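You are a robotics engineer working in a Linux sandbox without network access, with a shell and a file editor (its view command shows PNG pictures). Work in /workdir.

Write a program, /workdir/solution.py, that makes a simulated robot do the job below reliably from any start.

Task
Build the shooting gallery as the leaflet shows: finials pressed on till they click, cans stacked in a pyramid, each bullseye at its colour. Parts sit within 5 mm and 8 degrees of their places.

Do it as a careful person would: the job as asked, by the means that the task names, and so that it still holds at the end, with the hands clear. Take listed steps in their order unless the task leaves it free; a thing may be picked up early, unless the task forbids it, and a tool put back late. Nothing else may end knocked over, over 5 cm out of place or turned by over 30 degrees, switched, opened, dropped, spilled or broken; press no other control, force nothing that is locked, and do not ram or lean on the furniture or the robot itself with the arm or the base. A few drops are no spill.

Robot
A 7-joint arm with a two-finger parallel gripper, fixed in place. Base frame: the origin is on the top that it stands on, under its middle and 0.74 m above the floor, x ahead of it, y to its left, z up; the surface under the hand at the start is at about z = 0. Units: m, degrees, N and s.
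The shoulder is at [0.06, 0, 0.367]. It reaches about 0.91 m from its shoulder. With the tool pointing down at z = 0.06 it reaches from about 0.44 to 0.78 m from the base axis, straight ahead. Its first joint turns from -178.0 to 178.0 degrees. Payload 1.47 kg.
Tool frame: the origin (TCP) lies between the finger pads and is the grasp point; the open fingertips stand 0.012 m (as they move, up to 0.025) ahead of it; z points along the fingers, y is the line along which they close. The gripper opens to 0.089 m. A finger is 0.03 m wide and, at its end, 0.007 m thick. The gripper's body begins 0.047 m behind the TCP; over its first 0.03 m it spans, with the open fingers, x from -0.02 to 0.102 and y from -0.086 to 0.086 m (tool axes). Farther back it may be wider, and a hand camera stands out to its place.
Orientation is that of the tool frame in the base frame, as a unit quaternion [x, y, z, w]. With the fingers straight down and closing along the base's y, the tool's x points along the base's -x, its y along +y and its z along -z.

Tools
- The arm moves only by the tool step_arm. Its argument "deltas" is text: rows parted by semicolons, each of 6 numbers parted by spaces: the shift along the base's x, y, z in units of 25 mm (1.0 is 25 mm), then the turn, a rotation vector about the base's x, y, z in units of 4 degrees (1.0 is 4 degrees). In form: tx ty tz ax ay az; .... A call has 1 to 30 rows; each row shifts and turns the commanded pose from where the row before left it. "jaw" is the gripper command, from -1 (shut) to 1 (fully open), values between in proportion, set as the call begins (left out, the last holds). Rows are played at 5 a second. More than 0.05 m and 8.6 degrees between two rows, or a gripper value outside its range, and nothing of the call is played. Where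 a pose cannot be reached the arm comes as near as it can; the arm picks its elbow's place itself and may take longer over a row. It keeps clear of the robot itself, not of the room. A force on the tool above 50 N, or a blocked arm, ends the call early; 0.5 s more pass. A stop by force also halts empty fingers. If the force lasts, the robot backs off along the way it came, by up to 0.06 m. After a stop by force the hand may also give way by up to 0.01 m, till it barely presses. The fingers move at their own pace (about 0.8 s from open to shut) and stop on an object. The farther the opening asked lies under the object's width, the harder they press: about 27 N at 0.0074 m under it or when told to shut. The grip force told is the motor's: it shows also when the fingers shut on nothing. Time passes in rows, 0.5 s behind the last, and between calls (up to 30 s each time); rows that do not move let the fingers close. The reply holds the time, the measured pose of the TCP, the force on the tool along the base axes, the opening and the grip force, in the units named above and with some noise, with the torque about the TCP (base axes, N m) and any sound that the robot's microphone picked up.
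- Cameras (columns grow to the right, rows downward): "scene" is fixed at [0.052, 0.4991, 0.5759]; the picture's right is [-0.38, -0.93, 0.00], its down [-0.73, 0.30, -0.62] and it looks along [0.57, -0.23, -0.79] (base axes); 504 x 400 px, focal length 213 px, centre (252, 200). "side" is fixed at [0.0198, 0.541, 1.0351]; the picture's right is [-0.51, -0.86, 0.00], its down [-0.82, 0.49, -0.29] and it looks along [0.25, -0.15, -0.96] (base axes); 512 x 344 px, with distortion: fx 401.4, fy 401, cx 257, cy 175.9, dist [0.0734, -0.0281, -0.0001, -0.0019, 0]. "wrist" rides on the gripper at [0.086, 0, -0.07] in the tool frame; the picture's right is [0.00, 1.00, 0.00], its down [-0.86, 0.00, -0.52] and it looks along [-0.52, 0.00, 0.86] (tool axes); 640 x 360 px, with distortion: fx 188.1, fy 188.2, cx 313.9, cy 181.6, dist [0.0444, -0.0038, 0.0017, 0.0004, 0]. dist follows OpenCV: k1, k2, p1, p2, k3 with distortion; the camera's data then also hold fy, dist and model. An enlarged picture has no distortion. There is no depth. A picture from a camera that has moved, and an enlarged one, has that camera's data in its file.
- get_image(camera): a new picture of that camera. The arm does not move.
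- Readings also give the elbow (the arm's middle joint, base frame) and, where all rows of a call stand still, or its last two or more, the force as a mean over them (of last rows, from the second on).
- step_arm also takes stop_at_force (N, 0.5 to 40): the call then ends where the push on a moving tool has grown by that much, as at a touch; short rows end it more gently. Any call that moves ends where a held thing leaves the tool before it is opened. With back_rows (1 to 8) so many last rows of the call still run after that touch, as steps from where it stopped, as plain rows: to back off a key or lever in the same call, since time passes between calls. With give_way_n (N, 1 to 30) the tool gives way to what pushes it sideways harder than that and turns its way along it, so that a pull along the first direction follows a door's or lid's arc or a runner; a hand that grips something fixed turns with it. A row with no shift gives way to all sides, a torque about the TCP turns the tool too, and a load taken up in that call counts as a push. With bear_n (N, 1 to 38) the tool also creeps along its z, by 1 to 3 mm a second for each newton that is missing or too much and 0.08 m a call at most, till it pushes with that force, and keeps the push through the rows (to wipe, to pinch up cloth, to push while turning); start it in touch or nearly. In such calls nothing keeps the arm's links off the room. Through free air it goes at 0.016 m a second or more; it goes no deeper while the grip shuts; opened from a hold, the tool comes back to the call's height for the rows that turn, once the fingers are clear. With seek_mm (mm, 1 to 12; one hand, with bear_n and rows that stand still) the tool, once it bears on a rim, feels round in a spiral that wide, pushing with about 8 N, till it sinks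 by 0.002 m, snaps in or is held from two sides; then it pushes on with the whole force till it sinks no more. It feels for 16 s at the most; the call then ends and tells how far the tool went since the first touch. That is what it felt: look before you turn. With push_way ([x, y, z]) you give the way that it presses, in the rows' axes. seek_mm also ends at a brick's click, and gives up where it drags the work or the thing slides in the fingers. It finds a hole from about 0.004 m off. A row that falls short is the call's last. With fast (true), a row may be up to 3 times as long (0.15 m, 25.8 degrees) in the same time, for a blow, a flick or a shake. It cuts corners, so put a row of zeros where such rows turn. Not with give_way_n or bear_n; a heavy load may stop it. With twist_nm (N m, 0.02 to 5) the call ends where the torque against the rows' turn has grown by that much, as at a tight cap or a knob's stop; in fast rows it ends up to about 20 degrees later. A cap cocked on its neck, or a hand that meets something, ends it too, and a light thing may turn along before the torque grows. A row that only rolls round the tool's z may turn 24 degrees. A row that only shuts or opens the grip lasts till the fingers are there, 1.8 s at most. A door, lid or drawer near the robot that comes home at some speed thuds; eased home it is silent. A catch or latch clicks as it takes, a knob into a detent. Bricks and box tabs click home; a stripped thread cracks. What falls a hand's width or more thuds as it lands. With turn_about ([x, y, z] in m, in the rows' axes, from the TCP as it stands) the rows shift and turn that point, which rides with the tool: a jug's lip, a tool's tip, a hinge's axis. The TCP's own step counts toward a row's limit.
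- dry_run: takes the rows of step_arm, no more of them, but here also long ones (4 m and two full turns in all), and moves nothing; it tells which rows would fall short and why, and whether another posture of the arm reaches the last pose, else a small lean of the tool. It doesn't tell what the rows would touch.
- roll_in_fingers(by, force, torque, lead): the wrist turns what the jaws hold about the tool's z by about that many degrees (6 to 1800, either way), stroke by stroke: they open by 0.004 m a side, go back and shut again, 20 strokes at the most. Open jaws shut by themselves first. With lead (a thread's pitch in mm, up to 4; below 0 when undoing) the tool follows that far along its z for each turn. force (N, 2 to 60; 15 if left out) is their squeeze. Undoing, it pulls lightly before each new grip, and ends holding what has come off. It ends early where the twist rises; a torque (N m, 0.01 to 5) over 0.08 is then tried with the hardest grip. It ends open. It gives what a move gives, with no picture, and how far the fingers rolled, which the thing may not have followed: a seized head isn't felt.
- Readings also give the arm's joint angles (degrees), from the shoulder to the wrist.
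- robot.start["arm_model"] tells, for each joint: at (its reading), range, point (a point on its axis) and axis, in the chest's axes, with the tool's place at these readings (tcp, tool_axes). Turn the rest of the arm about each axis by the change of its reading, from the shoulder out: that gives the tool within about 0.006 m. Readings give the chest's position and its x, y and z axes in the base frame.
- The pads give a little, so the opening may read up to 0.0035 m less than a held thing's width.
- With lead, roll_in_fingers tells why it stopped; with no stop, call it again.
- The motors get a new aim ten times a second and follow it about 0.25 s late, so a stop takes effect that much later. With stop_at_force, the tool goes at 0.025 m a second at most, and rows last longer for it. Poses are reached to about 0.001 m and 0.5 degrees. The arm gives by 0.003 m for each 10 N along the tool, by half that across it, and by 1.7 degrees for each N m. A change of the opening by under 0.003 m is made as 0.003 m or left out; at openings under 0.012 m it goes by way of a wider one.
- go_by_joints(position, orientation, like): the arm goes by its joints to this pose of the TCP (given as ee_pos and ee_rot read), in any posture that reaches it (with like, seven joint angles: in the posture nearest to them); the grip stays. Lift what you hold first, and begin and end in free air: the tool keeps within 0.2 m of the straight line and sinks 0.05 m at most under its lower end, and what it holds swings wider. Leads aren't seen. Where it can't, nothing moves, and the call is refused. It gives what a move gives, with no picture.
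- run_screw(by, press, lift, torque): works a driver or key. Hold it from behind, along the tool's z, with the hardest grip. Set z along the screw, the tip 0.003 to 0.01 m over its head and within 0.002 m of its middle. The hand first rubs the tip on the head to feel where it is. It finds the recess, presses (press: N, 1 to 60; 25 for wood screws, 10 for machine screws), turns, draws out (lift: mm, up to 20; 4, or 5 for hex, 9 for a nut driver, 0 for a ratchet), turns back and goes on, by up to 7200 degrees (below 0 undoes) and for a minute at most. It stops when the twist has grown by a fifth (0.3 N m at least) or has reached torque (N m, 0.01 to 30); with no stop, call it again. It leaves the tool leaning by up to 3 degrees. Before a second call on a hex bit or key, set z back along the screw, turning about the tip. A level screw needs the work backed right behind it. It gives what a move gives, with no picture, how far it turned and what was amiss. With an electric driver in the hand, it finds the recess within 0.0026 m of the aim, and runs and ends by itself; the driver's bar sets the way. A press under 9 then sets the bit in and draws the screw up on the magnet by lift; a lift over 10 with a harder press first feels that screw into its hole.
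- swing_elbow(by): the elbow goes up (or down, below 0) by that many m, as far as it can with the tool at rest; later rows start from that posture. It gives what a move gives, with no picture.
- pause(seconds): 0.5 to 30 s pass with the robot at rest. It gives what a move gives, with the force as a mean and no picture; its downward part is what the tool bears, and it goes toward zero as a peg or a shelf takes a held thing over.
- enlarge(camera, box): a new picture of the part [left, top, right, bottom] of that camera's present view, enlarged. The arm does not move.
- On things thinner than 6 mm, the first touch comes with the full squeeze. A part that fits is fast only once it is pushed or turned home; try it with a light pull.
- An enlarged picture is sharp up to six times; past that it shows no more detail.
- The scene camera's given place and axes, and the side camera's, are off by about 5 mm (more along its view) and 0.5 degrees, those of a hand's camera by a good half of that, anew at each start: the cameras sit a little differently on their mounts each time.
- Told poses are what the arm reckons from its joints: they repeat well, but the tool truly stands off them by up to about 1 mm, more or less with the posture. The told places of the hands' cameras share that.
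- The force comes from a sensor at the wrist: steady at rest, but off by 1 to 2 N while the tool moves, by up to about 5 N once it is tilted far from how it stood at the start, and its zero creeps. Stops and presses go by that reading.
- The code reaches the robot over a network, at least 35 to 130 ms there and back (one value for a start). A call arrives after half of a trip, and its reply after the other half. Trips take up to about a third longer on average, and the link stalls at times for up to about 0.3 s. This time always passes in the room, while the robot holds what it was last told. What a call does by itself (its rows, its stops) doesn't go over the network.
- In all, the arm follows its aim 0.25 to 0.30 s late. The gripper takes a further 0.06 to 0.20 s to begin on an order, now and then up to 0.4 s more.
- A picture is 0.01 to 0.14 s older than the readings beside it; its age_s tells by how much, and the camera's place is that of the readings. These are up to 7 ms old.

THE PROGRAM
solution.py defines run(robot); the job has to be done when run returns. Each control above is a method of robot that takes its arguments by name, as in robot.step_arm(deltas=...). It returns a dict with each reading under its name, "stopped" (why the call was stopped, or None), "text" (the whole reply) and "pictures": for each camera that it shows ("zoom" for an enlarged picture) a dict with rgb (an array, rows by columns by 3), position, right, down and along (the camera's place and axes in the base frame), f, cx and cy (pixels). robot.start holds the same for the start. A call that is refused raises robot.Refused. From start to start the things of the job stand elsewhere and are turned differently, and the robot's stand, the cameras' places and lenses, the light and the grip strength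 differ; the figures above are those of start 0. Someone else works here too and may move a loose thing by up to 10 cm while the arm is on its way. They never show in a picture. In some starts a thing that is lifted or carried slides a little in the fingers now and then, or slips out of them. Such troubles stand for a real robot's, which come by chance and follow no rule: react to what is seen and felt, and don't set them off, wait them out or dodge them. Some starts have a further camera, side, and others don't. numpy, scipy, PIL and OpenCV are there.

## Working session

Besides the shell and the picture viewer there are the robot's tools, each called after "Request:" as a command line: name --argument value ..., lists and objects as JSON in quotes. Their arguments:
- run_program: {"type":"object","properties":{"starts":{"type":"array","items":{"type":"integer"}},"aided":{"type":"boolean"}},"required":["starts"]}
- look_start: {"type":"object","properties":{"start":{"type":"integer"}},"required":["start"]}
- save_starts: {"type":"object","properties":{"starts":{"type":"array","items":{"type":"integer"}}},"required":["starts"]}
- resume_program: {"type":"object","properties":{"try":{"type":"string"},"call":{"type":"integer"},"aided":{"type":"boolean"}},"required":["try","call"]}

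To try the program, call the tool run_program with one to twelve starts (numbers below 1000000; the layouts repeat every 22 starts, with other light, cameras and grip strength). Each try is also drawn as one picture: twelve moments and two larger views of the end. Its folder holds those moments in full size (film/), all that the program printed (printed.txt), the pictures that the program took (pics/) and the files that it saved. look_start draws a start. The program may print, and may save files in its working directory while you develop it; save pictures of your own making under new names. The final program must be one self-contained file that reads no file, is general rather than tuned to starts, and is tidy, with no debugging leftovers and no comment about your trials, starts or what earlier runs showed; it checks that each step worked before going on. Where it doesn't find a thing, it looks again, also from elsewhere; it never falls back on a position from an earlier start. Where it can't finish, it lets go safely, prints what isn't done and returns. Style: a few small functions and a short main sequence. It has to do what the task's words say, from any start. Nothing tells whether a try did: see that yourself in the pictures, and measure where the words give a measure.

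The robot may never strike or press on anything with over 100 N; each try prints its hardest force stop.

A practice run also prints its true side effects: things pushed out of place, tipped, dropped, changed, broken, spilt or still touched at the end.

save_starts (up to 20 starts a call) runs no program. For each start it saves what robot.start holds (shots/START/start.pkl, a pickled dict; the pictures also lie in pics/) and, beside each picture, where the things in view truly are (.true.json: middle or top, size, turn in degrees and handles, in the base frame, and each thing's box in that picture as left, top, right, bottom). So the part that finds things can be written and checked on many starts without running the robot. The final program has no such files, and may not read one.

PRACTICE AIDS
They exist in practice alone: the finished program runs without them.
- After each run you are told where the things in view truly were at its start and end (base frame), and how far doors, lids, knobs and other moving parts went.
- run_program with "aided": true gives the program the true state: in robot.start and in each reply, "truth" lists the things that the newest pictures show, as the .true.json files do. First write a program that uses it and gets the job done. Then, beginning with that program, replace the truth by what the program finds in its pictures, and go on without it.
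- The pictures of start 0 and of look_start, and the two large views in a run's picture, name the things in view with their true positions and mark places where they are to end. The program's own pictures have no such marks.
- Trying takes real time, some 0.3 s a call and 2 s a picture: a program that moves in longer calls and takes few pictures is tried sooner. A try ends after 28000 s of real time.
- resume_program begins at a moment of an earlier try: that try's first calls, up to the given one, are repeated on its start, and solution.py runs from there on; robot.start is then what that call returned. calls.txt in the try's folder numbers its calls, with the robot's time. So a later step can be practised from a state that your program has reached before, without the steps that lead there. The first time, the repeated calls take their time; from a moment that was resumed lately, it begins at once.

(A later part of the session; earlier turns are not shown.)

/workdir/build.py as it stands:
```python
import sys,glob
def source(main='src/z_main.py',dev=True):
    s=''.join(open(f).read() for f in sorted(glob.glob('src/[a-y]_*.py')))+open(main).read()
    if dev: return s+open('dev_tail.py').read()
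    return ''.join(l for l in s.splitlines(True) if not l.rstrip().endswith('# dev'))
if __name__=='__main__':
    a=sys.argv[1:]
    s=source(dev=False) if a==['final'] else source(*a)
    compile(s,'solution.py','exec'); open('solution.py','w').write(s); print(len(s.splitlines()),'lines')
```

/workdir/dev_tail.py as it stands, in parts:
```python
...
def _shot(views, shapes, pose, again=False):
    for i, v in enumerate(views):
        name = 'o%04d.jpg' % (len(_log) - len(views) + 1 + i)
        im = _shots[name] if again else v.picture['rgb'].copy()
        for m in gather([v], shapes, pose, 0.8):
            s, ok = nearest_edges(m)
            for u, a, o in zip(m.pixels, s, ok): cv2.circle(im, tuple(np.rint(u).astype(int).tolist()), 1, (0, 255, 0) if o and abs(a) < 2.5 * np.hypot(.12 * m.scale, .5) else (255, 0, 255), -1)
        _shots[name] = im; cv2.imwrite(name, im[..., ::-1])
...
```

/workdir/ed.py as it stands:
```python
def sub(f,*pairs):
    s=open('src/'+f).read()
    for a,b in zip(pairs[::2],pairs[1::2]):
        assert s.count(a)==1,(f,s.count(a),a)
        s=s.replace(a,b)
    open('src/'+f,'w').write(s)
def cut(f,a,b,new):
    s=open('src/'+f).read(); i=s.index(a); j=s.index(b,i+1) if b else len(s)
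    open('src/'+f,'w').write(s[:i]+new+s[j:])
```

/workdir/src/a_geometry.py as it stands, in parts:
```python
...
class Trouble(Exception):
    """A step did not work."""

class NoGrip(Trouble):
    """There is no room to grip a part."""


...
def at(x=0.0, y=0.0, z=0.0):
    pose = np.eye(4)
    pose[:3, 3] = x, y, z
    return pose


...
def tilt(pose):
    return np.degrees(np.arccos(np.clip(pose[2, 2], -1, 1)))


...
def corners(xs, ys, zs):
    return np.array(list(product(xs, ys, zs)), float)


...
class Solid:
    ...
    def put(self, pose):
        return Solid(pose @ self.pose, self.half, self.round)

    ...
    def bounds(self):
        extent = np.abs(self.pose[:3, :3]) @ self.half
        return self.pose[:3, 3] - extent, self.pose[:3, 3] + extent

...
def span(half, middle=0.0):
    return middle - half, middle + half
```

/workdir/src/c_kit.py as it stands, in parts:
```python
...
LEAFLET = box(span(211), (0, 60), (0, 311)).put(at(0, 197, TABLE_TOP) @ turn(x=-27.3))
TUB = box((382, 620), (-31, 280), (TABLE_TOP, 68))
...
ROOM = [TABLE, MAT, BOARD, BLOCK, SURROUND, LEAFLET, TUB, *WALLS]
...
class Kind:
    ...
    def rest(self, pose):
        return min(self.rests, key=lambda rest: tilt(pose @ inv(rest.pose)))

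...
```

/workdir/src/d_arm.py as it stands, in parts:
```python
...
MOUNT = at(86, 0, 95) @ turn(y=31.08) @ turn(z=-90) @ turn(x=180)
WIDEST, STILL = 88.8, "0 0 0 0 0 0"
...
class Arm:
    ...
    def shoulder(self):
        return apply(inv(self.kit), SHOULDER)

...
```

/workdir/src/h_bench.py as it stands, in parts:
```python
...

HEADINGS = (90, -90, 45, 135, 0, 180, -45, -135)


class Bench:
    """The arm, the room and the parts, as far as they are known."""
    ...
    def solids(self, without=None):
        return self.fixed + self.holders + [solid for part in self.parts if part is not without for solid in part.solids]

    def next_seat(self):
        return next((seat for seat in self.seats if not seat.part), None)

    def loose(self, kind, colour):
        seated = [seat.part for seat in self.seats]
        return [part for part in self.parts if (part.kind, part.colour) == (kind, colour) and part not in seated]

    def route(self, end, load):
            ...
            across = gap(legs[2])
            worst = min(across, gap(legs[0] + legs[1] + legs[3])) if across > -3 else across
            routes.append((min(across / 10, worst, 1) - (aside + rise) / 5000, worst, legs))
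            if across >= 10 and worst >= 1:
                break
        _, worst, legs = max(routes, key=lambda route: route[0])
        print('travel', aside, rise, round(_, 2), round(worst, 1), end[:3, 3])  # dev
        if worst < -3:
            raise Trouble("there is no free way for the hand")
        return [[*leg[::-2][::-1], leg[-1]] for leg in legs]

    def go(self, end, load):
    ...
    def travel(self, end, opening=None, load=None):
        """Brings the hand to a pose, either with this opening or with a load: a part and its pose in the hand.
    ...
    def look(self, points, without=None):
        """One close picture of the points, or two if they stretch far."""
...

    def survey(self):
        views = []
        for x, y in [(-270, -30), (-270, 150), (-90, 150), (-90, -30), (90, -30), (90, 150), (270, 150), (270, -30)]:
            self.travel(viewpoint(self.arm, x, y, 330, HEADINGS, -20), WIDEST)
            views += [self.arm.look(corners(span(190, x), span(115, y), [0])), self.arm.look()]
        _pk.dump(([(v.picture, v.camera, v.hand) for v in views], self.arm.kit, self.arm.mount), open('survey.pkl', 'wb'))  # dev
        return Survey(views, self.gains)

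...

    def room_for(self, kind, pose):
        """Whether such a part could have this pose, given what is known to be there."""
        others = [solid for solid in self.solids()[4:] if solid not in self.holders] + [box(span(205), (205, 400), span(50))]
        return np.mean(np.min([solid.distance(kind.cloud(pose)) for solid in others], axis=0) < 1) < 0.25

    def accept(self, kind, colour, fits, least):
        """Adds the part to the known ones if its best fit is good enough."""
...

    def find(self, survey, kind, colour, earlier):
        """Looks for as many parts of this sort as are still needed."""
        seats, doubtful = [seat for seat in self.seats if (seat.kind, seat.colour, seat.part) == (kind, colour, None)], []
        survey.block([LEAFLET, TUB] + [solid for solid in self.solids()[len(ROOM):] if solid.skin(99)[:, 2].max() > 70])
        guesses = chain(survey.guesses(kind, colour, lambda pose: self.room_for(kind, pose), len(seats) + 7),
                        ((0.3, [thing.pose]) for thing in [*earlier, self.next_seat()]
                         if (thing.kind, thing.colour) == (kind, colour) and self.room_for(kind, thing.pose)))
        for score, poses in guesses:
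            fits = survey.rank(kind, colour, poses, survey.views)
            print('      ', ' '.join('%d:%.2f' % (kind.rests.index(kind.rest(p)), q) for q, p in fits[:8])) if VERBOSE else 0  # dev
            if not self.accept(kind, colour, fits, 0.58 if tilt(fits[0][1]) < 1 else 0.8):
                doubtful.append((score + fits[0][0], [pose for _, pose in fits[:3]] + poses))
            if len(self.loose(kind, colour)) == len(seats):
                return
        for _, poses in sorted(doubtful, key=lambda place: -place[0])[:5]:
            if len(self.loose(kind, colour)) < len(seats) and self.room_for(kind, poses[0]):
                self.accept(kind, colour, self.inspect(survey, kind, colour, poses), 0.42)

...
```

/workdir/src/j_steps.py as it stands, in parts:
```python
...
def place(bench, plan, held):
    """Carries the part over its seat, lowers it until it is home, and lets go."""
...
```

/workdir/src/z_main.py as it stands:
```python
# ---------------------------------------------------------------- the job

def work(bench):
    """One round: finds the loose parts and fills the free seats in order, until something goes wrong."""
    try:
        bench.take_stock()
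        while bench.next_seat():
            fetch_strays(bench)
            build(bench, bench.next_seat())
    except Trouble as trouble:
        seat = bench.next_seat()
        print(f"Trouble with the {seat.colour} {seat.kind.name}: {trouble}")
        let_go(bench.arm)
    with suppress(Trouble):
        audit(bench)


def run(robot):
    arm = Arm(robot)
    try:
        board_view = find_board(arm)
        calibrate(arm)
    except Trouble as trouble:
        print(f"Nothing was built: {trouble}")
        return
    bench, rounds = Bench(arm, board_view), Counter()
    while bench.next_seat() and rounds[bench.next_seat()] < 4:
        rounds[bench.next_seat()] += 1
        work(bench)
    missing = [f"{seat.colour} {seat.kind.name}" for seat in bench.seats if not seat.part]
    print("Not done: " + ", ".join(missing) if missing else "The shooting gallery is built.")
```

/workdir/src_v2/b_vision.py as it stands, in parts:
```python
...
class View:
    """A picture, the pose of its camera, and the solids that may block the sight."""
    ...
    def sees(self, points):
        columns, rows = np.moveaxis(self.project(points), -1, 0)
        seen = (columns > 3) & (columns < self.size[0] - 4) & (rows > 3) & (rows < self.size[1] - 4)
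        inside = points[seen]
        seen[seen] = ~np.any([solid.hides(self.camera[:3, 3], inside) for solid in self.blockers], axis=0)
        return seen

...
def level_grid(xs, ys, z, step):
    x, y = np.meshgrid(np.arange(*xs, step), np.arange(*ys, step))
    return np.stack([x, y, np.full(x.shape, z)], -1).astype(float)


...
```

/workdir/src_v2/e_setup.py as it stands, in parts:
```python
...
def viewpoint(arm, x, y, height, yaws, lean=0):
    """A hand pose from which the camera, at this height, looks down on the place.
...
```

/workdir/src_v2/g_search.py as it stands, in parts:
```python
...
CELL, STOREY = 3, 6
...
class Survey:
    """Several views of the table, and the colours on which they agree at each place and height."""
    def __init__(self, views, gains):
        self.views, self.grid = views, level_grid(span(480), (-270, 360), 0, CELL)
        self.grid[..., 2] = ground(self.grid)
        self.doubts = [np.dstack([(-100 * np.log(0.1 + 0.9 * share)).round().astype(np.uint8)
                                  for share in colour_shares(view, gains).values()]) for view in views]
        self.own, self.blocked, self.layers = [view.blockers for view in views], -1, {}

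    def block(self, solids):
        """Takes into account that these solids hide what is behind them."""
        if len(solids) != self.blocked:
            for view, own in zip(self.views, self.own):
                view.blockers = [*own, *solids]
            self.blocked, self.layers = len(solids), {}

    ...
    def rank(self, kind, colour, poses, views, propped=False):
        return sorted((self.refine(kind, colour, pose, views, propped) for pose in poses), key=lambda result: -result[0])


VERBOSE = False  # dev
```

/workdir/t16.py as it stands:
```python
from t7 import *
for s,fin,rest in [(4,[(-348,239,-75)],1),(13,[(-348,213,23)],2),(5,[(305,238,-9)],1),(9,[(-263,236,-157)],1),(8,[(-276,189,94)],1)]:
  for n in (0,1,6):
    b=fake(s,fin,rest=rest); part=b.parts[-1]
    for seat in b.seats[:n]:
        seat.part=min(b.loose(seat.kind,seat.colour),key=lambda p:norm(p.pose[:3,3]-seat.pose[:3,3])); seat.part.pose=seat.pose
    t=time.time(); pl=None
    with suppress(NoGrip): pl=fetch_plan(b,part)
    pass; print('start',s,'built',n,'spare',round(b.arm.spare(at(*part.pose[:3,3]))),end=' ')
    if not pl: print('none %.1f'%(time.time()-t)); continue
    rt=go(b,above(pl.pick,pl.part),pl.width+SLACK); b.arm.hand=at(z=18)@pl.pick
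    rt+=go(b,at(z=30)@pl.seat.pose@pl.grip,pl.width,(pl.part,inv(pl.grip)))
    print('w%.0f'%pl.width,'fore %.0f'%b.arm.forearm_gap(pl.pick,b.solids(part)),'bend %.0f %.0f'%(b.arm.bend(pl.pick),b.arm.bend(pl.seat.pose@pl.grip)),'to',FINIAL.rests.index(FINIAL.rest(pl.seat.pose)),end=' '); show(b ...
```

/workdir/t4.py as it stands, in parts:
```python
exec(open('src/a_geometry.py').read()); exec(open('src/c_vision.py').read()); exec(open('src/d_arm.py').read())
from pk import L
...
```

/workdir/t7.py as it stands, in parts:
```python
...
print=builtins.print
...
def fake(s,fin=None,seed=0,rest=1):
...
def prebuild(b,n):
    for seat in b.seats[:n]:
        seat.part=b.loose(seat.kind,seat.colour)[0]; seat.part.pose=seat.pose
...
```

View /workdir/v/a.png

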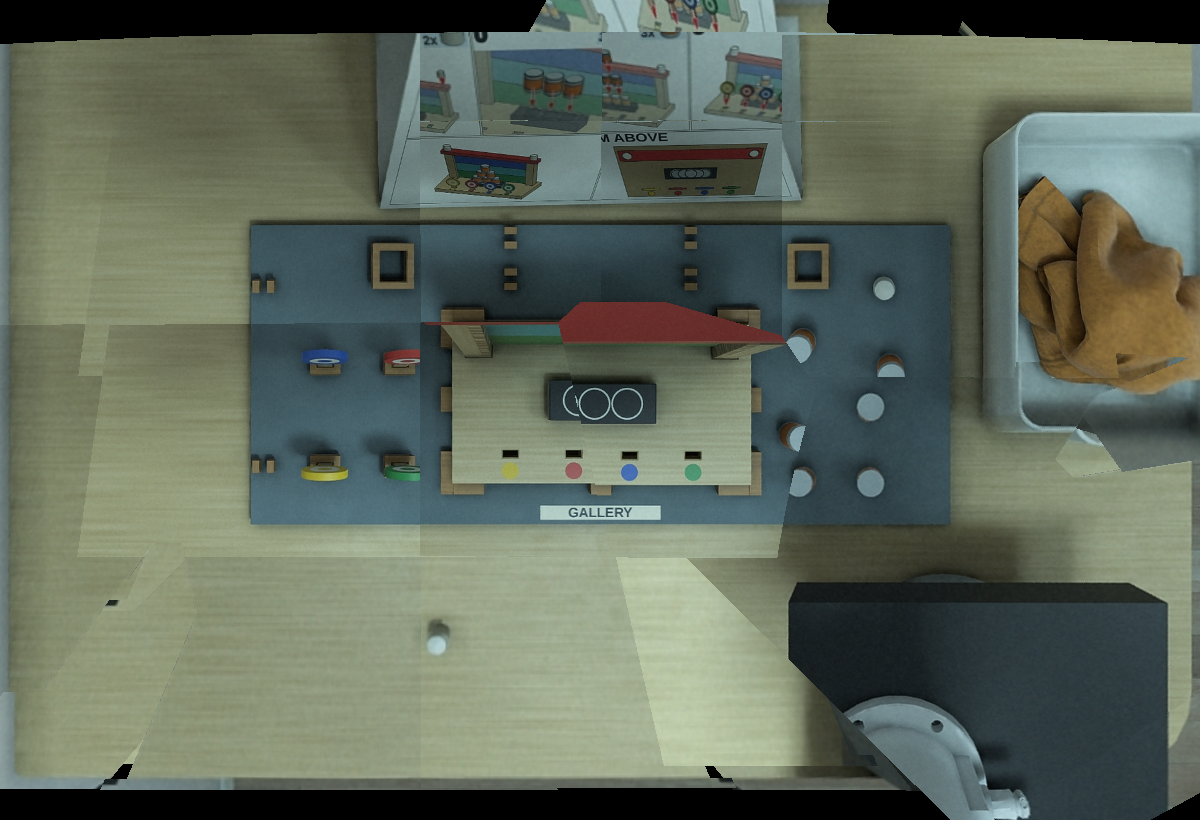

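```bash
cd /workdir && cat > t.py <<'EOF'
from ed import *
sub('h_bench.py','''HEADINGS = (90, -90, 45, 135, 0, 180, -45, -135)
''','''HEADINGS = (90, -90, 45, 135, 0, 180, -45, -135)
ON_MAT = [(-270, -30), (-270, 150), (-90, 150), (-90, -30), (90, -30), (90, 150), (270, 150), (270, -30)]
OFF_MAT = [(420, -220), (140, -250), (-140, -250), (-420, -250), (-450, -30), (-450, 200), (-330, 290), (330, 290)]
''')
cut('h_bench.py','    def survey(self):','    def room_for(','''    def look_down(self, x, y, points):
        """A close and a wide picture from above a place, or none if the hand cannot get there."""
        try:
            self.travel(viewpoint(self.arm, x, y, 330, HEADINGS, -20), WIDEST)
        except NoRoom:
            return []
        return [self.arm.look(points), self.arm.look()]

    def inspect(self, survey, kind, colour, poses):
        """Looks at a doubtful place from three sides, and also tries the part propped up on something."""
        cloud, views = np.concatenate([kind.cloud(pose) for pose in poses]), []
        (x, y, _), frame = cloud.mean(0), corners(*zip(cloud.min(0) - 12, cloud.max(0) + 12))
        for right, back in ((-75, -45), (75, -45), (0, 80)):
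            views += self.look_down(x + right, min(y + back, 190), frame)[:1]
        for view in views:
            view.blockers += self.solids()[5:]
        fits = survey.rank(kind, colour, poses, views)
        if fits[0][0] < 0.75:
            fits += survey.rank(kind, colour, [at(z=6) @ pose for _, pose in fits[:8]], views, True)
        fits.sort(key=lambda result: -result[0])
        print('inspect', kind.name, colour, round(x), round(y), ' '.join('%d:%.2f' % (kind.rests.index(kind.rest(p)), q) for q, p in fits[:5])); _shot(views, kind.rest(fits[0][1]).shapes, fits[0][1])  # dev
        return fits

''')
cut('h_bench.py','    def find(self',None,'''    def find(self, survey, kind, colour, earlier, inspections):
        """Looks for as many parts of this sort as are still needed. Returns whether all were found."""
        seats, doubtful = [seat for seat in self.seats if (seat.kind, seat.colour, seat.part) == (kind, colour, None)], []
        survey.block([LEAFLET, TUB] + [solid for solid in self.solids()[len(ROOM):] if solid.bounds[1][2] > 70])
        guesses = chain(survey.guesses(kind, colour, lambda pose: self.room_for(kind, pose), len(seats) + 7),
                        ((0.3, [thing.pose]) for thing in [*earlier, self.next_seat()]
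                         if (thing.kind, thing.colour) == (kind, colour) and self.room_for(kind, thing.pose)))
        for score, poses in guesses:
            fits = survey.rank(kind, colour, poses, survey.views)
            print('      ', ' '.join('%d:%.2f' % (kind.rests.index(kind.rest(p)), q) for q, p in fits[:8])) if VERBOSE else 0  # dev
            if not self.accept(kind, colour, fits, 0.58 if tilt(fits[0][1]) < 1 else 0.8):
                doubtful.append((score + fits[0][0], [pose for _, pose in fits[:3]] + poses))
            if len(self.loose(kind, colour)) == len(seats):
                return True
        for _, poses in sorted(doubtful, key=lambda place: -place[0])[:inspections]:
            if len(self.loose(kind, colour)) < len(seats) and self.room_for(kind, poses[0]):
                self.accept(kind, colour, self.inspect(survey, kind, colour, poses), 0.5)
        return len(self.loose(kind, colour)) == len(seats)

    def take_stock(self):
        """Forgets where the loose parts were and finds them anew, the large ones first.

        If one is missing, the rest of the table is searched, too, and doubtful places are inspected.
        """
        earlier, views, seated = self.parts, [], [seat.part for seat in self.seats if seat.part]
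        sorts = sorted({(seat.kind, seat.colour) for seat in self.seats if not seat.part},
                       key=lambda sort: (-norm(sort[0].solids[0].half), sort[1]))
        for places, inspections in ((ON_MAT, 0), (OFF_MAT, 5)):
            views += [view for x, y in places for view in self.look_down(x, y, corners(span(190, x), span(115, y), [0]))]
            _pk.dump(([(v.picture, v.camera, v.hand) for v in views], self.arm.kit, self.arm.mount), open('survey.pkl', 'wb')); _pk.dump(([(v.picture, v.camera, v.hand) for v in views], self.arm.kit, self.arm.mount, [(self.seats.index(s), s.part.pose) for s in self.seats if s.part]), open('s%04d.pkl' % len(_log), 'wb')) if inspections else 0  # dev
            survey, self.parts = Survey(views, self.gains), list(seated)
            if all([self.find(survey, kind, colour, earlier, inspections) for kind, colour in sorts]):
                break
        self.holders = self.holders or [solid.put(part.pose) for part in self.parts for solid in part.kind.holder]


''')
sub('h_bench.py','raise Trouble("there is no free way for the hand")','raise NoRoom("there is no free way for the hand")')
sub('g_search.py','''        self.views, self.grid = views, level_grid(span(480), (-270, 360), 0, CELL)''','''        self.views = [View(view.picture, view.camera, view.hand, view.blockers) for view in views]
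        self.grid = level_grid(span(570), (-370, 390), 0, CELL)''')
sub('a_geometry.py','''class NoGrip(Trouble):
    """There is no room to grip a part."""''','''class NoRoom(Trouble):
    """The hand cannot get to where it should go."""''')
for f in ('i_plan.py','j_steps.py'):
    s=open('src/'+f).read().replace('NoGrip','NoRoom'); open('src/'+f,'w').write(s)
sub('z_main.py','rounds[bench.next_seat()] < 4','rounds[bench.next_seat()] < 8')
EOF
python3 t.py; sed -i 's/NoGrip/NoRoom/' t16.py; cat > t.py <<'EOF'
from t7 import *
for s in (0,4,13,2,5,8,7):
    b=fake(s); prebuild(b,6); out=[]
    for x,y in ON_MAT+OFF_MAT:
        h=viewpoint(b.arm,x,y,330,HEADINGS,-20); c=h@MOUNT; v=View(b.arm.lens,c)
        seen=v.sees(corners(span(120,x),span(90,y),[0])).mean()
        out.append('%s:%d%s%s'%((x,y),norm(c[:2,3]-[x,y]),'' if seen==1 else '/%.1f'%seen,go(b,h,88)))
    print(s,' '.join(out[6:]).replace(', ',','))
EOF
python3 t.py
```

```text
0 (270,150):17 (270,-30):17 (420,-220):55 NOROUTE(-11.0) (140,-250):17 NOROUTE(-20.1) (-140,-250):17 (-420,-250):9 (-450,-30):47 (-450,200):206 (-330,290):132 (330,290):17
4 (270,150):17 (270,-30):17 (420,-220):151/0.8 (140,-250):17 route(55,255,0.34,4.0) (-140,-250):17 (-420,-250):17 (-450,-30):9 (-450,200):154 (-330,290):84 (330,290):17
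13 (270,150):17 (270,-30):17 (420,-220):17 route(55,0,0.99,11.8) (140,-250):34 route(55,255,0.33,4.0) (-140,-250):17 (-420,-250):34 (-450,-30):63 (-450,200):129 (-330,290):71 (330,290):17
2 (270,150):17 (270,-30):17 (420,-220):17 (140,-250):105 route(55,0,0.99,12.8) (-140,-250):17 (-420,-250):17 (-450,-30):21 (-450,200):85 (-330,290):32 (330,290):17
5 (270,150):17 (270,-30):17 (420,-220):20 (140,-250):17 (-140,-250):106 (-420,-250):17 route(55,255,0.06,1.1) (-450,-30):17 NOROUTE(-12.6) (-450,200):17 (-330,290):17 (330,290):29
8 (270,150):17 (270,-30):17 (420,-220):182/0.8 (140,-250):17 (-140,-250):17 (-420,-250):17 (-450,-30):12 (-450,200):174 (-330,290):104 (330,290):17
7 (270,150):17 (270,-30):17 (420,-220):63 NOROUTE(-28.9) (140,-250):17 NOROUTE(-11.0) (-140,-250):17 (-420,-250):17 (-450,-30):39 (-450,200):202 (-330,290):128 (330,290):17
```

```bash
cd /workdir && cat > t.py <<'EOF'
from ed import *
sub('h_bench.py','''OFF_MAT = [(420, -220), (140, -250), (-140, -250), (-420, -250), (-450, -30), (-450, 200), (-330, 290), (330, 290)]''',
'''OFF_MAT = [(330, 290), (-330, 290), (-450, 200), (-450, -30), (-420, -250), (-170, -250), (50, -250), (350, -250)]''',
'''        for places, inspections in ((ON_MAT, 0), (OFF_MAT, 5)):
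''','''        farther = [place for place in OFF_MAT if norm(place - self.arm.shoulder[:2]) > 270]
        for places, inspections in ((ON_MAT, 0), (farther, 5)):
''')
EOF
python3 t.py; cat > t.py <<'EOF'
from t7 import *
for s in (0,4,13,2,5,8,7):
    b=fake(s); prebuild(b,6); out=[]
    for x,y in ON_MAT+[place for place in OFF_MAT if norm(place - b.arm.shoulder[:2]) > 270]+[(200,0)]:
        h=viewpoint(b.arm,x,y,330,HEADINGS,-20); c=h@MOUNT; v=View(b.arm.lens,c)
        seen=v.sees(corners(span(120,x),span(90,y),[0])).mean()
        out.append('%s:%d%s%s'%((x,y),norm(c[:2,3]-[x,y]),'' if seen==1 else '/%.1f'%seen,go(b,h,88)))
    print(s,' '.join(out[8:]).replace(', ',','))
EOF
python3 t.py; python3 build.py
```

```text
0 (330,290):17 (-330,290):132 (-450,200):206 (-450,-30):47 (-420,-250):9 (-170,-250):17 (50,-250):17 (200,0):22
4 (330,290):17 (-330,290):84 (-450,200):154 (-450,-30):9 (-420,-250):17 (-170,-250):17 (50,-250):17 (200,0):17
13 (330,290):17 (-330,290):71 (-450,200):129 (-450,-30):63 (-420,-250):34 (-170,-250):17 (200,0):17
2 (330,290):17 (-330,290):32 (-450,200):85 (-450,-30):21 (-420,-250):17 (-170,-250):17 (200,0):17
5 (330,290):29 (-330,290):17 (-450,200):17 (-450,-30):17 (50,-250):17 route(55,225,0.94,29.1) (350,-250):17 (200,0):17
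8 (330,290):17 (-330,290):104 (-450,200):174 (-450,-30):12 (-420,-250):17 (-170,-250):17 (50,-250):17 (200,0):48
7 (330,290):17 (-330,290):128 (-450,200):202 (-450,-30):39 (-420,-250):17 (-170,-250):17 (50,-250):17 (200,0):82
1674 lines
```

Request:
run_program --starts '[4,1,13,10,14,15,16,19]'

```text
start 4: the program ran to its end; ended at 1242 s after 651 calls; force stops 0; side effects: none; picture: runs/018_start4/film.png
truly, at the start (base frame, m): grooved post middle [0.605, -0.373, 0.086], turned -180.0 degrees; grooved post middle [0.185, -0.373, 0.086], turned 0.0 degrees; green back slat middle [0.395, -0.36, 0.029], turned 180.0 degrees; teal back slat middle [0.73, -0.263, 0.029], turned -90.0 degrees; blue back slat middle [0.395, -0.4, 0.029], turned 180.0 degrees; red roof beam middle [0.06, -0.263, 0.017], turned -90.0 degrees; yellow bullseye middle [0.67, -0.173, 0.043], turned 180.0 degrees; red bullseye middle [0.598, -0.273, 0.043], turned 180.0 degrees; blue bullseye middle [0.67, -0.273, 0.043], turned 180.0 degrees; green bullseye middle [0.598, -0.173, 0.043], turned 180.0 degrees; orange toy can middle [0.18, -0.318, 0.025], turned 58.0 degrees; orange toy can middle [0.121, -0.348, 0.025], turned -93.0 degrees; orange toy can middle [0.192, -0.228, 0.025], turned 180.0 degrees; orange toy can middle [0.126, -0.228, 0.025], turned 180.0 degrees; orange toy can middle [0.192, -0.158, 0.025], turned 180.0 degrees; orange toy can middle [0.126, -0.158, 0.025], turned 180.0 degrees
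truly, at the end (base frame, m): grooved post middle [0.515, -0.292, 0.089], turned -180.0 degrees; grooved post middle [0.275, -0.292, 0.089], turned 0.0 degrees; green back slat middle [0.394, -0.292, 0.047], turned 180.0 degrees; teal back slat middle [0.394, -0.292, 0.083], turned 0.0 degrees; blue back slat middle [0.393, -0.292, 0.119], turned 180.0 degrees; red roof beam middle [0.396, -0.293, 0.145], turned 0.0 degrees; yellow bullseye middle [0.67, -0.173, 0.043], turned 180.0 degrees; red bullseye middle [0.598, -0.273, 0.043], turned 180.0 degrees; blue bullseye middle [0.67, -0.273, 0.043], turned 180.0 degrees; green bullseye middle [0.598, -0.173, 0.043], turned 180.0 degrees; orange toy can middle [0.18, -0.318, 0.025], turned 58.0 degrees; orange toy can middle [0.121, -0.348, 0.025], turned -94.0 degrees; orange toy can middle [0.192, -0.228, 0.025], turned 180.0 degrees; orange toy can middle [0.126, -0.228, 0.025], turned 180.0 degrees; orange toy can middle [0.192, -0.158, 0.025], turned 180.0 degrees; orange toy can middle [0.126, -0.158, 0.025], turned 180.0 degrees
[89] Trouble with the wood post: it is not where it should be
[315] Trouble with the white finial: there is no way to grip it
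[355] Trouble with the white finial: there is no way to grip it
[397] Trouble with the white finial: there is no way to grip it
[439] Trouble with the white finial: there is no way to grip it
[481] Trouble with the white finial: there is no way to grip it
[524] Trouble with the white finial: there is no way to grip it
[566] Trouble with the white finial: there is no way to grip it
[608] Trouble with the white finial: there is no way to grip it
[650] Trouble with the white finial: there is no way to grip it
[651] Not done: white finial, orange can, orange can, orange can, orange can, orange can, orange can, yellow bullseye, red bullseye, blue bullseye, green bullseye
calls 651 pictures 200 real s 986

start 1: the program ran to its end; ended at 1114 s after 606 calls; force stops 0; side effects: none; picture: runs/018_start1/film.png
truly, at the start (base frame, m): grooved post middle [0.605, -0.373, 0.086], turned -180.0 degrees; grooved post middle [0.185, -0.373, 0.086], turned 0.0 degrees; green back slat middle [0.395, -0.36, 0.029], turned -180.0 degrees; teal back slat middle [0.73, -0.263, 0.029], turned -90.0 degrees; blue back slat middle [0.395, -0.4, 0.029], turned -180.0 degrees; red roof beam middle [0.06, -0.263, 0.017], turned -90.0 degrees; yellow bullseye middle [0.67, -0.173, 0.043], turned -180.0 degrees; red bullseye middle [0.598, -0.273, 0.043], turned -180.0 degrees; blue bullseye middle [0.67, -0.273, 0.043], turned -180.0 degrees; green bullseye middle [0.598, -0.173, 0.043], turned -180.0 degrees; orange toy can middle [0.219, -0.304, 0.025], turned 105.0 degrees; orange toy can middle [0.144, -0.311, 0.025], turned -109.0 degrees; orange toy can middle [0.192, -0.228, 0.025], turned -180.0 degrees; orange toy can middle [0.126, -0.228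, 0.025], turned -180.0 degrees; orange toy can middle [0.192, -0.158, 0.025], turned -180.0 degrees; orange toy can middle [0.126, -0.158, 0.025], turned -180.0 degrees
truly, at the end (base frame, m): grooved post middle [0.515, -0.292, 0.089], turned -180.0 degrees; grooved post middle [0.275, -0.292, 0.089], turned 0.0 degrees; green back slat middle [0.395, -0.292, 0.047], turned -180.0 degrees; teal back slat middle [0.395, -0.292, 0.083], turned 0.0 degrees; blue back slat middle [0.395, -0.292, 0.119], turned -180.0 degrees; red roof beam middle [0.396, -0.292, 0.145], turned 0.0 degrees; yellow bullseye middle [0.486, -0.186, 0.046], turned -180.0 degrees; red bullseye middle [0.425, -0.186, 0.046], turned -180.0 degrees; blue bullseye middle [0.365, -0.186, 0.046], turned -180.0 degrees; green bullseye middle [0.306, -0.186, 0.046], turned -180.0 degrees; orange toy can middle [0.365, -0.236, 0.061], turned -26.0 degrees; orange toy can middle [0.38, -0.235, 0.089], turned -119.0 degrees; orange toy can middle [0.395, -0.236, 0.061], turned -29.0 degrees; orange toy can middle [0.411, -0.236, 0.089], turned -80.0 degrees; orange toy can middle [0.423, -0.236, 0.061], turned -170.0 degrees; orange toy can middle [0.395, -0.235, 0.117], turned 160.0 degrees
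[606] The shooting gallery is built.
calls 606 pictures 98 real s 661

start 13: the program ran to its end; ended at 1307 s after 681 calls; force stops 0; side effects: none; picture: runs/018_start13/film.png
truly, at the start (base frame, m): grooved post middle [0.555, -0.423, 0.086], turned -180.0 degrees; grooved post middle [0.135, -0.423, 0.086], turned 0.0 degrees; green back slat middle [0.345, -0.41, 0.029], turned -180.0 degrees; teal back slat middle [0.68, -0.313, 0.029], turned -90.0 degrees; blue back slat middle [0.345, -0.45, 0.029], turned -180.0 degrees; red roof beam middle [0.01, -0.313, 0.017], turned -90.0 degrees; yellow bullseye middle [0.62, -0.223, 0.043], turned -180.0 degrees; red bullseye middle [0.548, -0.323, 0.043], turned -180.0 degrees; blue bullseye middle [0.62, -0.323, 0.043], turned -180.0 degrees; green bullseye middle [0.548, -0.223, 0.043], turned -180.0 degrees; orange toy can middle [0.142, -0.348, 0.025], turned -180.0 degrees; orange toy can middle [0.056, -0.323, 0.025], turned -67.0 degrees; orange toy can middle [0.156, -0.253, 0.025], turned -54.0 degrees; orange toy can middle [0.076, -0.278, 0.025], turned -180.0 degrees; orange toy can middle [0.142, -0.208, 0.025], turned -180.0 degrees; orange toy can middle [0.076, -0.208, 0.025], turned -180.0 degrees
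truly, at the end (base frame, m): grooved post middle [0.465, -0.342, 0.089], turned -180.0 degrees; grooved post middle [0.225, -0.342, 0.089], turned 0.0 degrees; green back slat middle [0.344, -0.342, 0.047], turned 180.0 degrees; teal back slat middle [0.345, -0.342, 0.083], turned 0.0 degrees; blue back slat middle [0.344, -0.342, 0.119], turned -180.0 degrees; red roof beam middle [0.345, -0.343, 0.145], turned 0.0 degrees; yellow bullseye middle [0.436, -0.235, 0.046], turned 180.0 degrees; red bullseye middle [0.375, -0.235, 0.046], turned 180.0 degrees; blue bullseye middle [0.315, -0.236, 0.046], turned 0.0 degrees; green bullseye middle [0.255, -0.236, 0.046], turned 180.0 degrees; orange toy can middle [0.344, -0.287, 0.061], turned -40.0 degrees; orange toy can middle [0.345, -0.286, 0.117], turned -67.0 degrees; orange toy can middle [0.316, -0.287, 0.061], turned 136.0 degrees; orange toy can middle [0.331, -0.285, 0.089], turned -110.0 degrees; orange toy can middle [0.374, -0.286, 0.061], turned -49.0 degrees; orange toy can middle [0.359, -0.286, 0.089], turned -70.0 degrees
[681] The shooting gallery is built.
calls 681 pictures 107 real s 721

start 10: the program ran to its end; ended at 1190 s after 598 calls; force stops 0; side effects: none; picture: runs/018_start10/film.png
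truly, at the start (base frame, m): grooved post middle [0.555, -0.423, 0.086], turned -180.0 degrees; grooved post middle [0.135, -0.423, 0.086], turned 0.0 degrees; green back slat middle [0.345, -0.41, 0.029], turned 180.0 degrees; teal back slat middle [0.68, -0.313, 0.029], turned -90.0 degrees; blue back slat middle [0.345, -0.45, 0.029], turned 180.0 degrees; red roof beam middle [0.01, -0.313, 0.017], turned -90.0 degrees; yellow bullseye middle [0.62, -0.223, 0.043], turned 180.0 degrees; red bullseye middle [0.548, -0.323, 0.043], turned 180.0 degrees; blue bullseye middle [0.62, -0.323, 0.043], turned 180.0 degrees; green bullseye middle [0.548, -0.223, 0.043], turned 180.0 degrees; orange toy can middle [0.143, -0.335, 0.025], turned 102.0 degrees; orange toy can middle [0.076, -0.348, 0.025], turned 180.0 degrees; orange toy can middle [0.142, -0.278, 0.025], turned 180.0 degrees; orange toy can middle [0.084, -0.286, 0.025], turned -131.0 degrees; orange toy can middle [0.142, -0.208, 0.025], turned 180.0 degrees; orange toy can middle [0.076, -0.208, 0.025], turned 180.0 degrees
truly, at the end (base frame, m): grooved post middle [0.465, -0.342, 0.089], turned -180.0 degrees; grooved post middle [0.225, -0.342, 0.089], turned 0.0 degrees; green back slat middle [0.345, -0.342, 0.047], turned -180.0 degrees; teal back slat middle [0.345, -0.342, 0.083], turned 0.0 degrees; blue back slat middle [0.345, -0.342, 0.119], turned -180.0 degrees; red roof beam middle [0.345, -0.343, 0.145], turned 0.0 degrees; yellow bullseye middle [0.435, -0.236, 0.046], turned 180.0 degrees; red bullseye middle [0.375, -0.236, 0.046], turned -180.0 degrees; blue bullseye middle [0.316, -0.236, 0.046], turned 0.0 degrees; green bullseye middle [0.255, -0.236, 0.046], turned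 -180.0 degrees; orange toy can middle [0.344, -0.287, 0.061], turned -116.0 degrees; orange toy can middle [0.36, -0.286, 0.089], turned -60.0 degrees; orange toy can middle [0.317, -0.286, 0.061], turned -110.0 degrees; orange toy can middle [0.33, -0.286, 0.089], turned 159.0 degrees; orange toy can middle [0.374, -0.286, 0.061], turned -50.0 degrees; orange toy can middle [0.345, -0.285, 0.117], turned 180.0 degrees
[598] The shooting gallery is built.
calls 598 pictures 98 real s 682

start 14: the program ran to its end; ended at 1469 s after 789 calls; force stops 0; side effects: none; picture: runs/018_start14/film.png
truly, at the start (base frame, m): grooved post middle [0.555, -0.423, 0.086], turned -180.0 degrees; grooved post middle [0.135, -0.423, 0.086], turned 0.0 degrees; green back slat middle [0.345, -0.41, 0.029], turned 180.0 degrees; teal back slat middle [0.68, -0.313, 0.029], turned -90.0 degrees; blue back slat middle [0.345, -0.45, 0.029], turned 180.0 degrees; red roof beam middle [0.01, -0.313, 0.017], turned -90.0 degrees; yellow bullseye middle [0.62, -0.223, 0.043], turned 180.0 degrees; red bullseye middle [0.548, -0.323, 0.043], turned 180.0 degrees; blue bullseye middle [0.62, -0.323, 0.043], turned 180.0 degrees; green bullseye middle [0.548, -0.223, 0.043], turned 180.0 degrees; orange toy can middle [0.142, -0.348, 0.025], turned 180.0 degrees; orange toy can middle [0.088, -0.378, 0.025], turned 170.0 degrees; orange toy can middle [0.142, -0.278, 0.025], turned 180.0 degrees; orange toy can middle [0.053, -0.289, 0.025], turned 99.0 degrees; orange toy can middle [0.142, -0.208, 0.025], turned 180.0 degrees; orange toy can middle [0.076, -0.208, 0.025], turned 180.0 degrees
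truly, at the end (base frame, m): grooved post middle [0.465, -0.343, 0.089], turned -180.0 degrees; grooved post middle [0.225, -0.342, 0.089], turned 0.0 degrees; green back slat middle [0.344, -0.343, 0.047], turned -180.0 degrees; teal back slat middle [0.344, -0.343, 0.083], turned 0.0 degrees; blue back slat middle [0.344, -0.343, 0.119], turned -180.0 degrees; red roof beam middle [0.345, -0.343, 0.145], turned 0.0 degrees; yellow bullseye middle [0.435, -0.237, 0.046], turned 0.0 degrees; red bullseye middle [0.375, -0.236, 0.046], turned -180.0 degrees; blue bullseye middle [0.315, -0.236, 0.046], turned -180.0 degrees; green bullseye middle [0.255, -0.236, 0.046], turned 180.0 degrees; orange toy can middle [0.344, -0.287, 0.061], turned -3.0 degrees; orange toy can middle [0.329, -0.287, 0.089], turned 161.0 degrees; orange toy can middle [0.315, -0.286, 0.061], turned 100.0 degrees; orange toy can middle [0.345, -0.286, 0.117], turned 101.0 degrees; orange toy can middle [0.373, -0.287, 0.061], turned -29.0 degrees; orange toy can middle [0.358, -0.287, 0.089], turned -60.0 degrees
[490] Trouble with the yellow bullseye: the arm was stopped in row 11: the held thing left the tool
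[663] Trouble with the blue bullseye: the arm was stopped in row 26: the held thing left the tool
[789] The shooting gallery is built.
calls 789 pictures 165 real s 849

start 15: the program ran to its end; ended at 1738 s after 848 calls; force stops 0; side effects: none; picture: runs/018_start15/film.png
truly, at the start (base frame, m): grooved post middle [0.605, -0.373, 0.086], turned -180.0 degrees; grooved post middle [0.185, -0.373, 0.086], turned 0.0 degrees; green back slat middle [0.395, -0.36, 0.029], turned 180.0 degrees; teal back slat middle [0.73, -0.263, 0.029], turned -90.0 degrees; blue back slat middle [0.395, -0.4, 0.029], turned 180.0 degrees; red roof beam middle [0.06, -0.263, 0.017], turned -90.0 degrees; yellow bullseye middle [0.67, -0.173, 0.043], turned 180.0 degrees; red bullseye middle [0.598, -0.273, 0.043], turned 180.0 degrees; blue bullseye middle [0.67, -0.273, 0.043], turned 180.0 degrees; green bullseye middle [0.598, -0.173, 0.043], turned 180.0 degrees; orange toy can middle [0.192, -0.298, 0.025], turned 180.0 degrees; orange toy can middle [0.142, -0.305, 0.025], turned 88.0 degrees; orange toy can middle [0.192, -0.228, 0.025], turned 180.0 degrees; orange toy can middle [0.126, -0.228, 0.025], turned 180.0 degrees; orange toy can middle [0.192, -0.158, 0.025], turned 180.0 degrees; orange toy can middle [0.126, -0.158, 0.025], turned 180.0 degrees
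truly, at the end (base frame, m): grooved post middle [0.515, -0.292, 0.089], turned -180.0 degrees; grooved post middle [0.275, -0.292, 0.089], turned 0.0 degrees; green back slat middle [0.395, -0.292, 0.047], turned 180.0 degrees; teal back slat middle [0.703, -0.264, 0.02], turned -90.0 degrees; blue back slat middle [0.395, -0.4, 0.029], turned -180.0 degrees; red roof beam middle [0.06, -0.263, 0.017], turned -90.0 degrees; yellow bullseye middle [0.67, -0.173, 0.043], turned -180.0 degrees; red bullseye middle [0.598, -0.273, 0.043], turned -180.0 degrees; blue bullseye middle [0.67, -0.273, 0.043], turned -180.0 degrees; green bullseye middle [0.598, -0.173, 0.043], turned -180.0 degrees; orange toy can middle [0.192, -0.298, 0.025], turned -180.0 degrees; orange toy can middle [0.142, -0.305, 0.025], turned 88.0 degrees; orange toy can middle [0.192, -0.228, 0.025], turned -180.0 degrees; orange toy can middle [0.126, -0.228, 0.025], turned -180.0 degrees; orange toy can middle [0.192, -0.158, 0.025], turned -180.0 degrees; orange toy can middle [0.126, -0.158, 0.025], turned -180.0 degrees
[152] Trouble with the teal slat: the arm was stopped in row 8: the held thing left the tool
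[252] Trouble with the teal slat: there is no way to grip it
[336] Trouble with the teal slat: there is no way to grip it
[421] Trouble with the teal slat: there is no way to grip it
[506] Trouble with the teal slat: there is no way to grip it
[591] Trouble with the teal slat: there is no way to grip it
[677] Trouble with the teal slat: there is no way to grip it
[762] Trouble with the teal slat: there is no way to grip it
[847] Trouble with the teal slat: there is no way to grip it
[848] Not done: teal slat, blue slat, red beam, white finial, white finial, orange can, orange can, orange can, orange can, orange can, orange can, yellow bullseye, red bullseye, blue bullseye, green bullseye
calls 848 pictures 333 real s 1459

start 16: the program ran to its end; ended at 1486 s after 727 calls; force stops 0; side effects: none; picture: runs/018_start16/film.png
truly, at the start (base frame, m): grooved post middle [0.366, 0.232, 0.086], turned -45.0 degrees; grooved post middle [0.663, -0.065, 0.086], turned 135.0 degrees; green back slat middle [0.506, 0.074, 0.029], turned -45.0 degrees; teal back slat middle [0.2, 0.243, 0.029], turned 45.0 degrees; blue back slat middle [0.534, 0.103, 0.029], turned -45.0 degrees; red roof beam middle [0.674, -0.231, 0.017], turned 45.0 degrees; yellow bullseye middle [0.179, 0.136, 0.043], turned -45.0 degrees; red bullseye middle [0.301, 0.156, 0.043], turned -45.0 degrees; blue bullseye middle [0.25, 0.207, 0.043], turned -45.0 degrees; green bullseye middle [0.23, 0.086, 0.043], turned -45.0 degrees; orange toy can middle [0.605, -0.113, 0.025], turned -45.0 degrees; orange toy can middle [0.652, -0.16, 0.025], turned -45.0 degrees; orange toy can middle [0.556, -0.163, 0.025], turned -45.0 degrees; orange toy can middle [0.602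, -0.209, 0.025], turned -45.0 degrees; orange toy can middle [0.506, -0.212, 0.025], turned -45.0 degrees; orange toy can middle [0.553, -0.259, 0.025], turned -45.0 degrees
truly, at the end (base frame, m): grooved post middle [0.373, 0.111, 0.089], turned -45.0 degrees; grooved post middle [0.543, -0.059, 0.089], turned 135.0 degrees; green back slat middle [0.457, 0.026, 0.047], turned -45.0 degrees; teal back slat middle [0.458, 0.025, 0.083], turned -45.0 degrees; blue back slat middle [0.458, 0.026, 0.119], turned -45.0 degrees; red roof beam middle [0.458, 0.026, 0.145], turned 135.0 degrees; yellow bullseye middle [0.319, 0.015, 0.046], turned 135.0 degrees; red bullseye middle [0.361, -0.028, 0.046], turned -45.0 degrees; blue bullseye middle [0.404, -0.071, 0.046], turned 135.0 degrees; green bullseye middle [0.446, -0.113, 0.046], turned -44.0 degrees; orange toy can middle [0.418, -0.013, 0.061], turned -24.0 degrees; orange toy can middle [0.428, -0.024, 0.089], turned -15.0 degrees; orange toy can middle [0.397, 0.007, 0.061], turned 16.0 degrees; orange toy can middle [0.408, -0.004, 0.089], turned 25.0 degrees; orange toy can middle [0.439, -0.034, 0.061], turned -154.0 degrees; orange toy can middle [0.418, -0.014, 0.117], turned 34.0 degrees
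[267] Trouble with the red beam: it is not where it should be
[727] The shooting gallery is built.
calls 727 pictures 135 real s 900

start 19: the program ran to its end; ended at 1167 s after 593 calls; force stops 0; side effects: none; picture: runs/018_start19/film.png
truly, at the start (base frame, m): grooved post middle [0.505, -0.423, 0.086], turned -180.0 degrees; grooved post middle [0.085, -0.423, 0.086], turned 0.0 degrees; green back slat middle [0.295, -0.41, 0.029], turned -180.0 degrees; teal back slat middle [0.63, -0.313, 0.029], turned -90.0 degrees; blue back slat middle [0.295, -0.45, 0.029], turned -180.0 degrees; red roof beam middle [-0.04, -0.313, 0.017], turned -90.0 degrees; yellow bullseye middle [0.57, -0.223, 0.043], turned -180.0 degrees; red bullseye middle [0.498, -0.323, 0.043], turned -180.0 degrees; blue bullseye middle [0.57, -0.323, 0.043], turned -180.0 degrees; green bullseye middle [0.498, -0.223, 0.043], turned -180.0 degrees; orange toy can middle [0.109, -0.356, 0.025], turned 38.0 degrees; orange toy can middle [0.026, -0.348, 0.025], turned -180.0 degrees; orange toy can middle [0.092, -0.278, 0.025], turned -180.0 degrees; orange toy can middle [0.045, -0.303, 0.025], turned 74.0 degrees; orange toy can middle [0.092, -0.208, 0.025], turned -180.0 degrees; orange toy can middle [0.026, -0.208, 0.025], turned -180.0 degrees
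truly, at the end (base frame, m): grooved post middle [0.415, -0.342, 0.089], turned -180.0 degrees; grooved post middle [0.175, -0.342, 0.089], turned 0.0 degrees; green back slat middle [0.295, -0.342, 0.047], turned -180.0 degrees; teal back slat middle [0.296, -0.343, 0.083], turned 0.0 degrees; blue back slat middle [0.294, -0.343, 0.119], turned -180.0 degrees; red roof beam middle [0.296, -0.343, 0.145], turned 0.0 degrees; yellow bullseye middle [0.385, -0.236, 0.046], turned 180.0 degrees; red bullseye middle [0.325, -0.236, 0.046], turned -180.0 degrees; blue bullseye middle [0.265, -0.236, 0.046], turned 0.0 degrees; green bullseye middle [0.205, -0.236, 0.046], turned 180.0 degrees; orange toy can middle [0.266, -0.286, 0.061], turned 8.0 degrees; orange toy can middle [0.309, -0.287, 0.089], turned -50.0 degrees; orange toy can middle [0.295, -0.287, 0.061], turned 0.0 degrees; orange toy can middle [0.281, -0.287, 0.089], turned 134.0 degrees; orange toy can middle [0.324, -0.286, 0.061], turned -50.0 degrees; orange toy can middle [0.295, -0.285, 0.117], turned -170.0 degrees
[593] The shooting gallery is built.
calls 593 pictures 98 real s 674
```

```bash
cd /workdir && cat > lg.sh <<'EOF'
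#!/bin/bash
# lg.sh run lo hi [width]
awk -v lo=$2 -v hi=$3 '{n=substr($1,2,length($1)-2)+0; if(n>=lo&&n<=hi) print}' runs/$1/log.txt | grep -v -E 'elbow|travel 0 [0-9]+ (1.0|0.9)|find (can|bullseye|post|beam) [a-z]+ [01]\.[0-9]+ rest 0' | sed 's/np.float64//g; s/  */ /g' | cut -c1-${4:-170}
EOF
chmod +x lg.sh; ./lg.sh 018_start4 54 90; grep -E "finial" runs/018_start4/log.txt | sed -n 3,8p | cut -c1-150; echo; ./lg.sh 018_start16 245 268; echo; ./lg.sh 018_start15 135 252
```

```text
[54] find slat blue 0.85 rest 0 [ -1. 162. -1. 0. 0. -0.] rivals 0
[54] find slat green 0.83 rest 0 [ 2. 122. 0. 0. -0. -0.] rivals 0
[54] find slat teal 0.75 rest 0 [-335. 25. -0. -0. -0. 90.] rivals 0
[54] find finial white 1.00 rest 1 [-348. 239. -11. 0. -0. -75.] 1:1.00 1:0.83 2:0.68 rivals 2
[54] find finial white 0.85 rest 0 [255. 169. -0. 0. 0. 0.] 1:0.62 1:0.60 1:0.59 rivals 4
[54] plan post wood rest 0 cost 0.1 grip [ 0. 0. 89.8 0. 0. 180. ] pick [-210. 135. 89.] yaw -180 tilt 0 roll 0 60 seat
[61] sight post [ 0.07 0.1 0.03 0. -0. 0.02] 0.85 [0.59] 0
[68] closed 27.9 [ 0.45 -0.32 1.44] [0.2, -0.1, 0.7] [-0.05, 0.06, 0.0] 23.6
[69] lifted 27.9 [0.5, 0.2, 0.0] [-0.03, 0.08, 0.0]
[73] in hand [-0.37 0.43 0.63 0.25 -0.02 -0.18] [0.75, 0.78, 0.9]
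[73] site [1.03 0.08 0.01] 0.66
[74] lined up [-0.17 -0.12 0.17 -0.09 0.21 0.08]
[75] lowered [-0.96 0.66 0.36 0.25 -0.25 0.08] [0.2, 0.2, 1.3] [0.02, 0.05, 0.0] 27.9 True
[83] sight post [-0.84 0.05 -0.07 -0.24 -0.15 -0.59] 0.76 [] 0
[83] RESULT post wood [ 0.19 0.14 -0.06 -0.24 -0.15 -0.59]
[83] plan finial white rest 1 cost 6.2 grip [ -1.1 -4.5 3.7 65.6 -51.2 -140.6] pick [-354. 244. 1.] yaw 145 tilt 40 roll 0 5 [-212.93 -167.93 -0.5 ]
[89] sight finial [ 0. -0.1 0. -0. 0. -0. ] 0.0 [0. 0. 0. 0.] 1
[89] Trouble with the wood post: it is not where it should be
[83] plan finial white rest 1 cost 6.2 grip [  -1.1   -4.5    3.7   65.6  -51.2 -140.6] pick [-354.  244.    1.] yaw 145 tilt 40 roll 0 5 [-212.93 -16
[89] sight finial [ 0.  -0.1  0.  -0.   0.  -0. ] 0.0 [0. 0. 0. 0.] 1
[131] find finial white 1.00 rest 1 [-401.  201.  -11.    0.   -0.  115.] 1:1.00 1:0.83 1:0.83 rivals 4
[131] find finial white 0.85 rest 0 [255. 169.  -0.   0.   0.   0.] 1:0.63 1:0.63 1:0.61 rivals 6
[276] plan finial white rest 0 cost 1.0 grip [ -5.2   3.    7.  -19.6   5.3 148.9] pick [257. 175.   7.] yaw 70 tilt 15 roll 0 230 seat
[283] sight finial [ 0.24  0.4   0.61  0.   -0.    0.  ] 0.98 [0.87 0.56 0.48 0.38] 0

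[245] closed 5.9 [-0.52 0.78 -0.09] [-0.3, 0.6, 0.2] [-0.07, -0.08, 0.0] 26.9
[246] lifted 5.9 [-0.7, 0.3, -0.3] [-0.07, -0.09, -0.01]
[250] in hand [-0.04 0. -0.03 -0. -0.06 -0.01] [0.89, 0.89, 0.9]
[252] lined up [-0.22 0.14 -0.18 0.04 -0.17 -0.06]
[253] lowered [-0.01 0.77 -0.88 0.04 -0.17 -0.06] [-0.6, 0.2, 0.8] [-0.03, -0.09, -0.01] 5.9 True
[260] sight slat [0. 0.22 0.85 1.7 0.19 0.17] 0.98 [] 0
[260] RESULT slat blue [0. 0.22 0.85 1.7 0.19 0.17]
[260] plan beam red rest 0 cost 1.7 grip [-70. 0. 3.7 0. -5. 0. ] pick [335. -43. 4.] yaw 90 tilt 5 roll 0 90 seat
[267] sight beam [-0.3 2.52 -0.06 0. 0. 0.01] 0.41 [] 0
[267] Trouble with the red beam: it is not where it should be

[139] sight slat [ 0. 0.2 0.85 2.04 0.11 -0.08] 1.0 [] 0
[139] RESULT slat green [ 0. 0.2 0.85 2.04 0.11 -0.08]
[139] plan slat teal rest 0 cost 2.1 grip [-20.1 0. 9.5 23.5 -0. 178.5] pick [-335. 43. 10.] yaw 90 tilt 15 roll 0 11 seat
[146] sight slat [-0.14 1.41 0.05 0. 0. 0.02] 0.87 [] 0
[150] closed 5.9 [-0.11 0.07 -0.27] [-0.2, 0.4, 0.1] [-0.04, 0.01, -0.04] 27.1
[151] lifted 5.9 [0.4, 0.3, -0.4] [-0.04, 0.08, -0.02]
[152] ! step_arm {'stopped': 'stopped in row 8: the held thing left the tool; the commanded pose is '}
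[152] Trouble with the teal slat: the arm was stopped in row 8: the held thing left the tool
[192] find slat blue 0.88 rest 0 [ -0. 162. 0. 0. 0. 0.] rivals 0
[192] find finial white 0.88 rest 0 [-249. 113. 0. -0. -0. -0.] 1:0.64 1:0.60 1:0.59 rivals 2
[192] find finial white 0.86 rest 0 [271. 155. -0. -0. -0. 0.] 1:0.65 1:0.61 1:0.59 rivals 5
[226] find slat blue 0.88 rest 0 [ -0. 162. 0. 0. 0. 0.] rivals 0
[239] inspect slat teal -308 27 1:0.76 1:0.73 1:0.71 1:0.71
[239] find slat teal 0.76 rest 1 [-308. 27. 5. 13. 14. 89.] 1:0.73 1:0.71 1:0.71 rivals 0
[252] inspect bullseye blue -276 35 0:0.89 0:0.89
[252] find finial white 0.88 rest 0 [-249. 113. 0. -0. -0. -0.] 1:0.62 1:0.58 1:0.52 rivals 2
[252] find finial white 0.86 rest 0 [271. 155. -0. -0. -0. 0.] 1:0.65 1:0.61 1:0.59 rivals 5
[252] Trouble with the teal slat: there is no way to grip it
```

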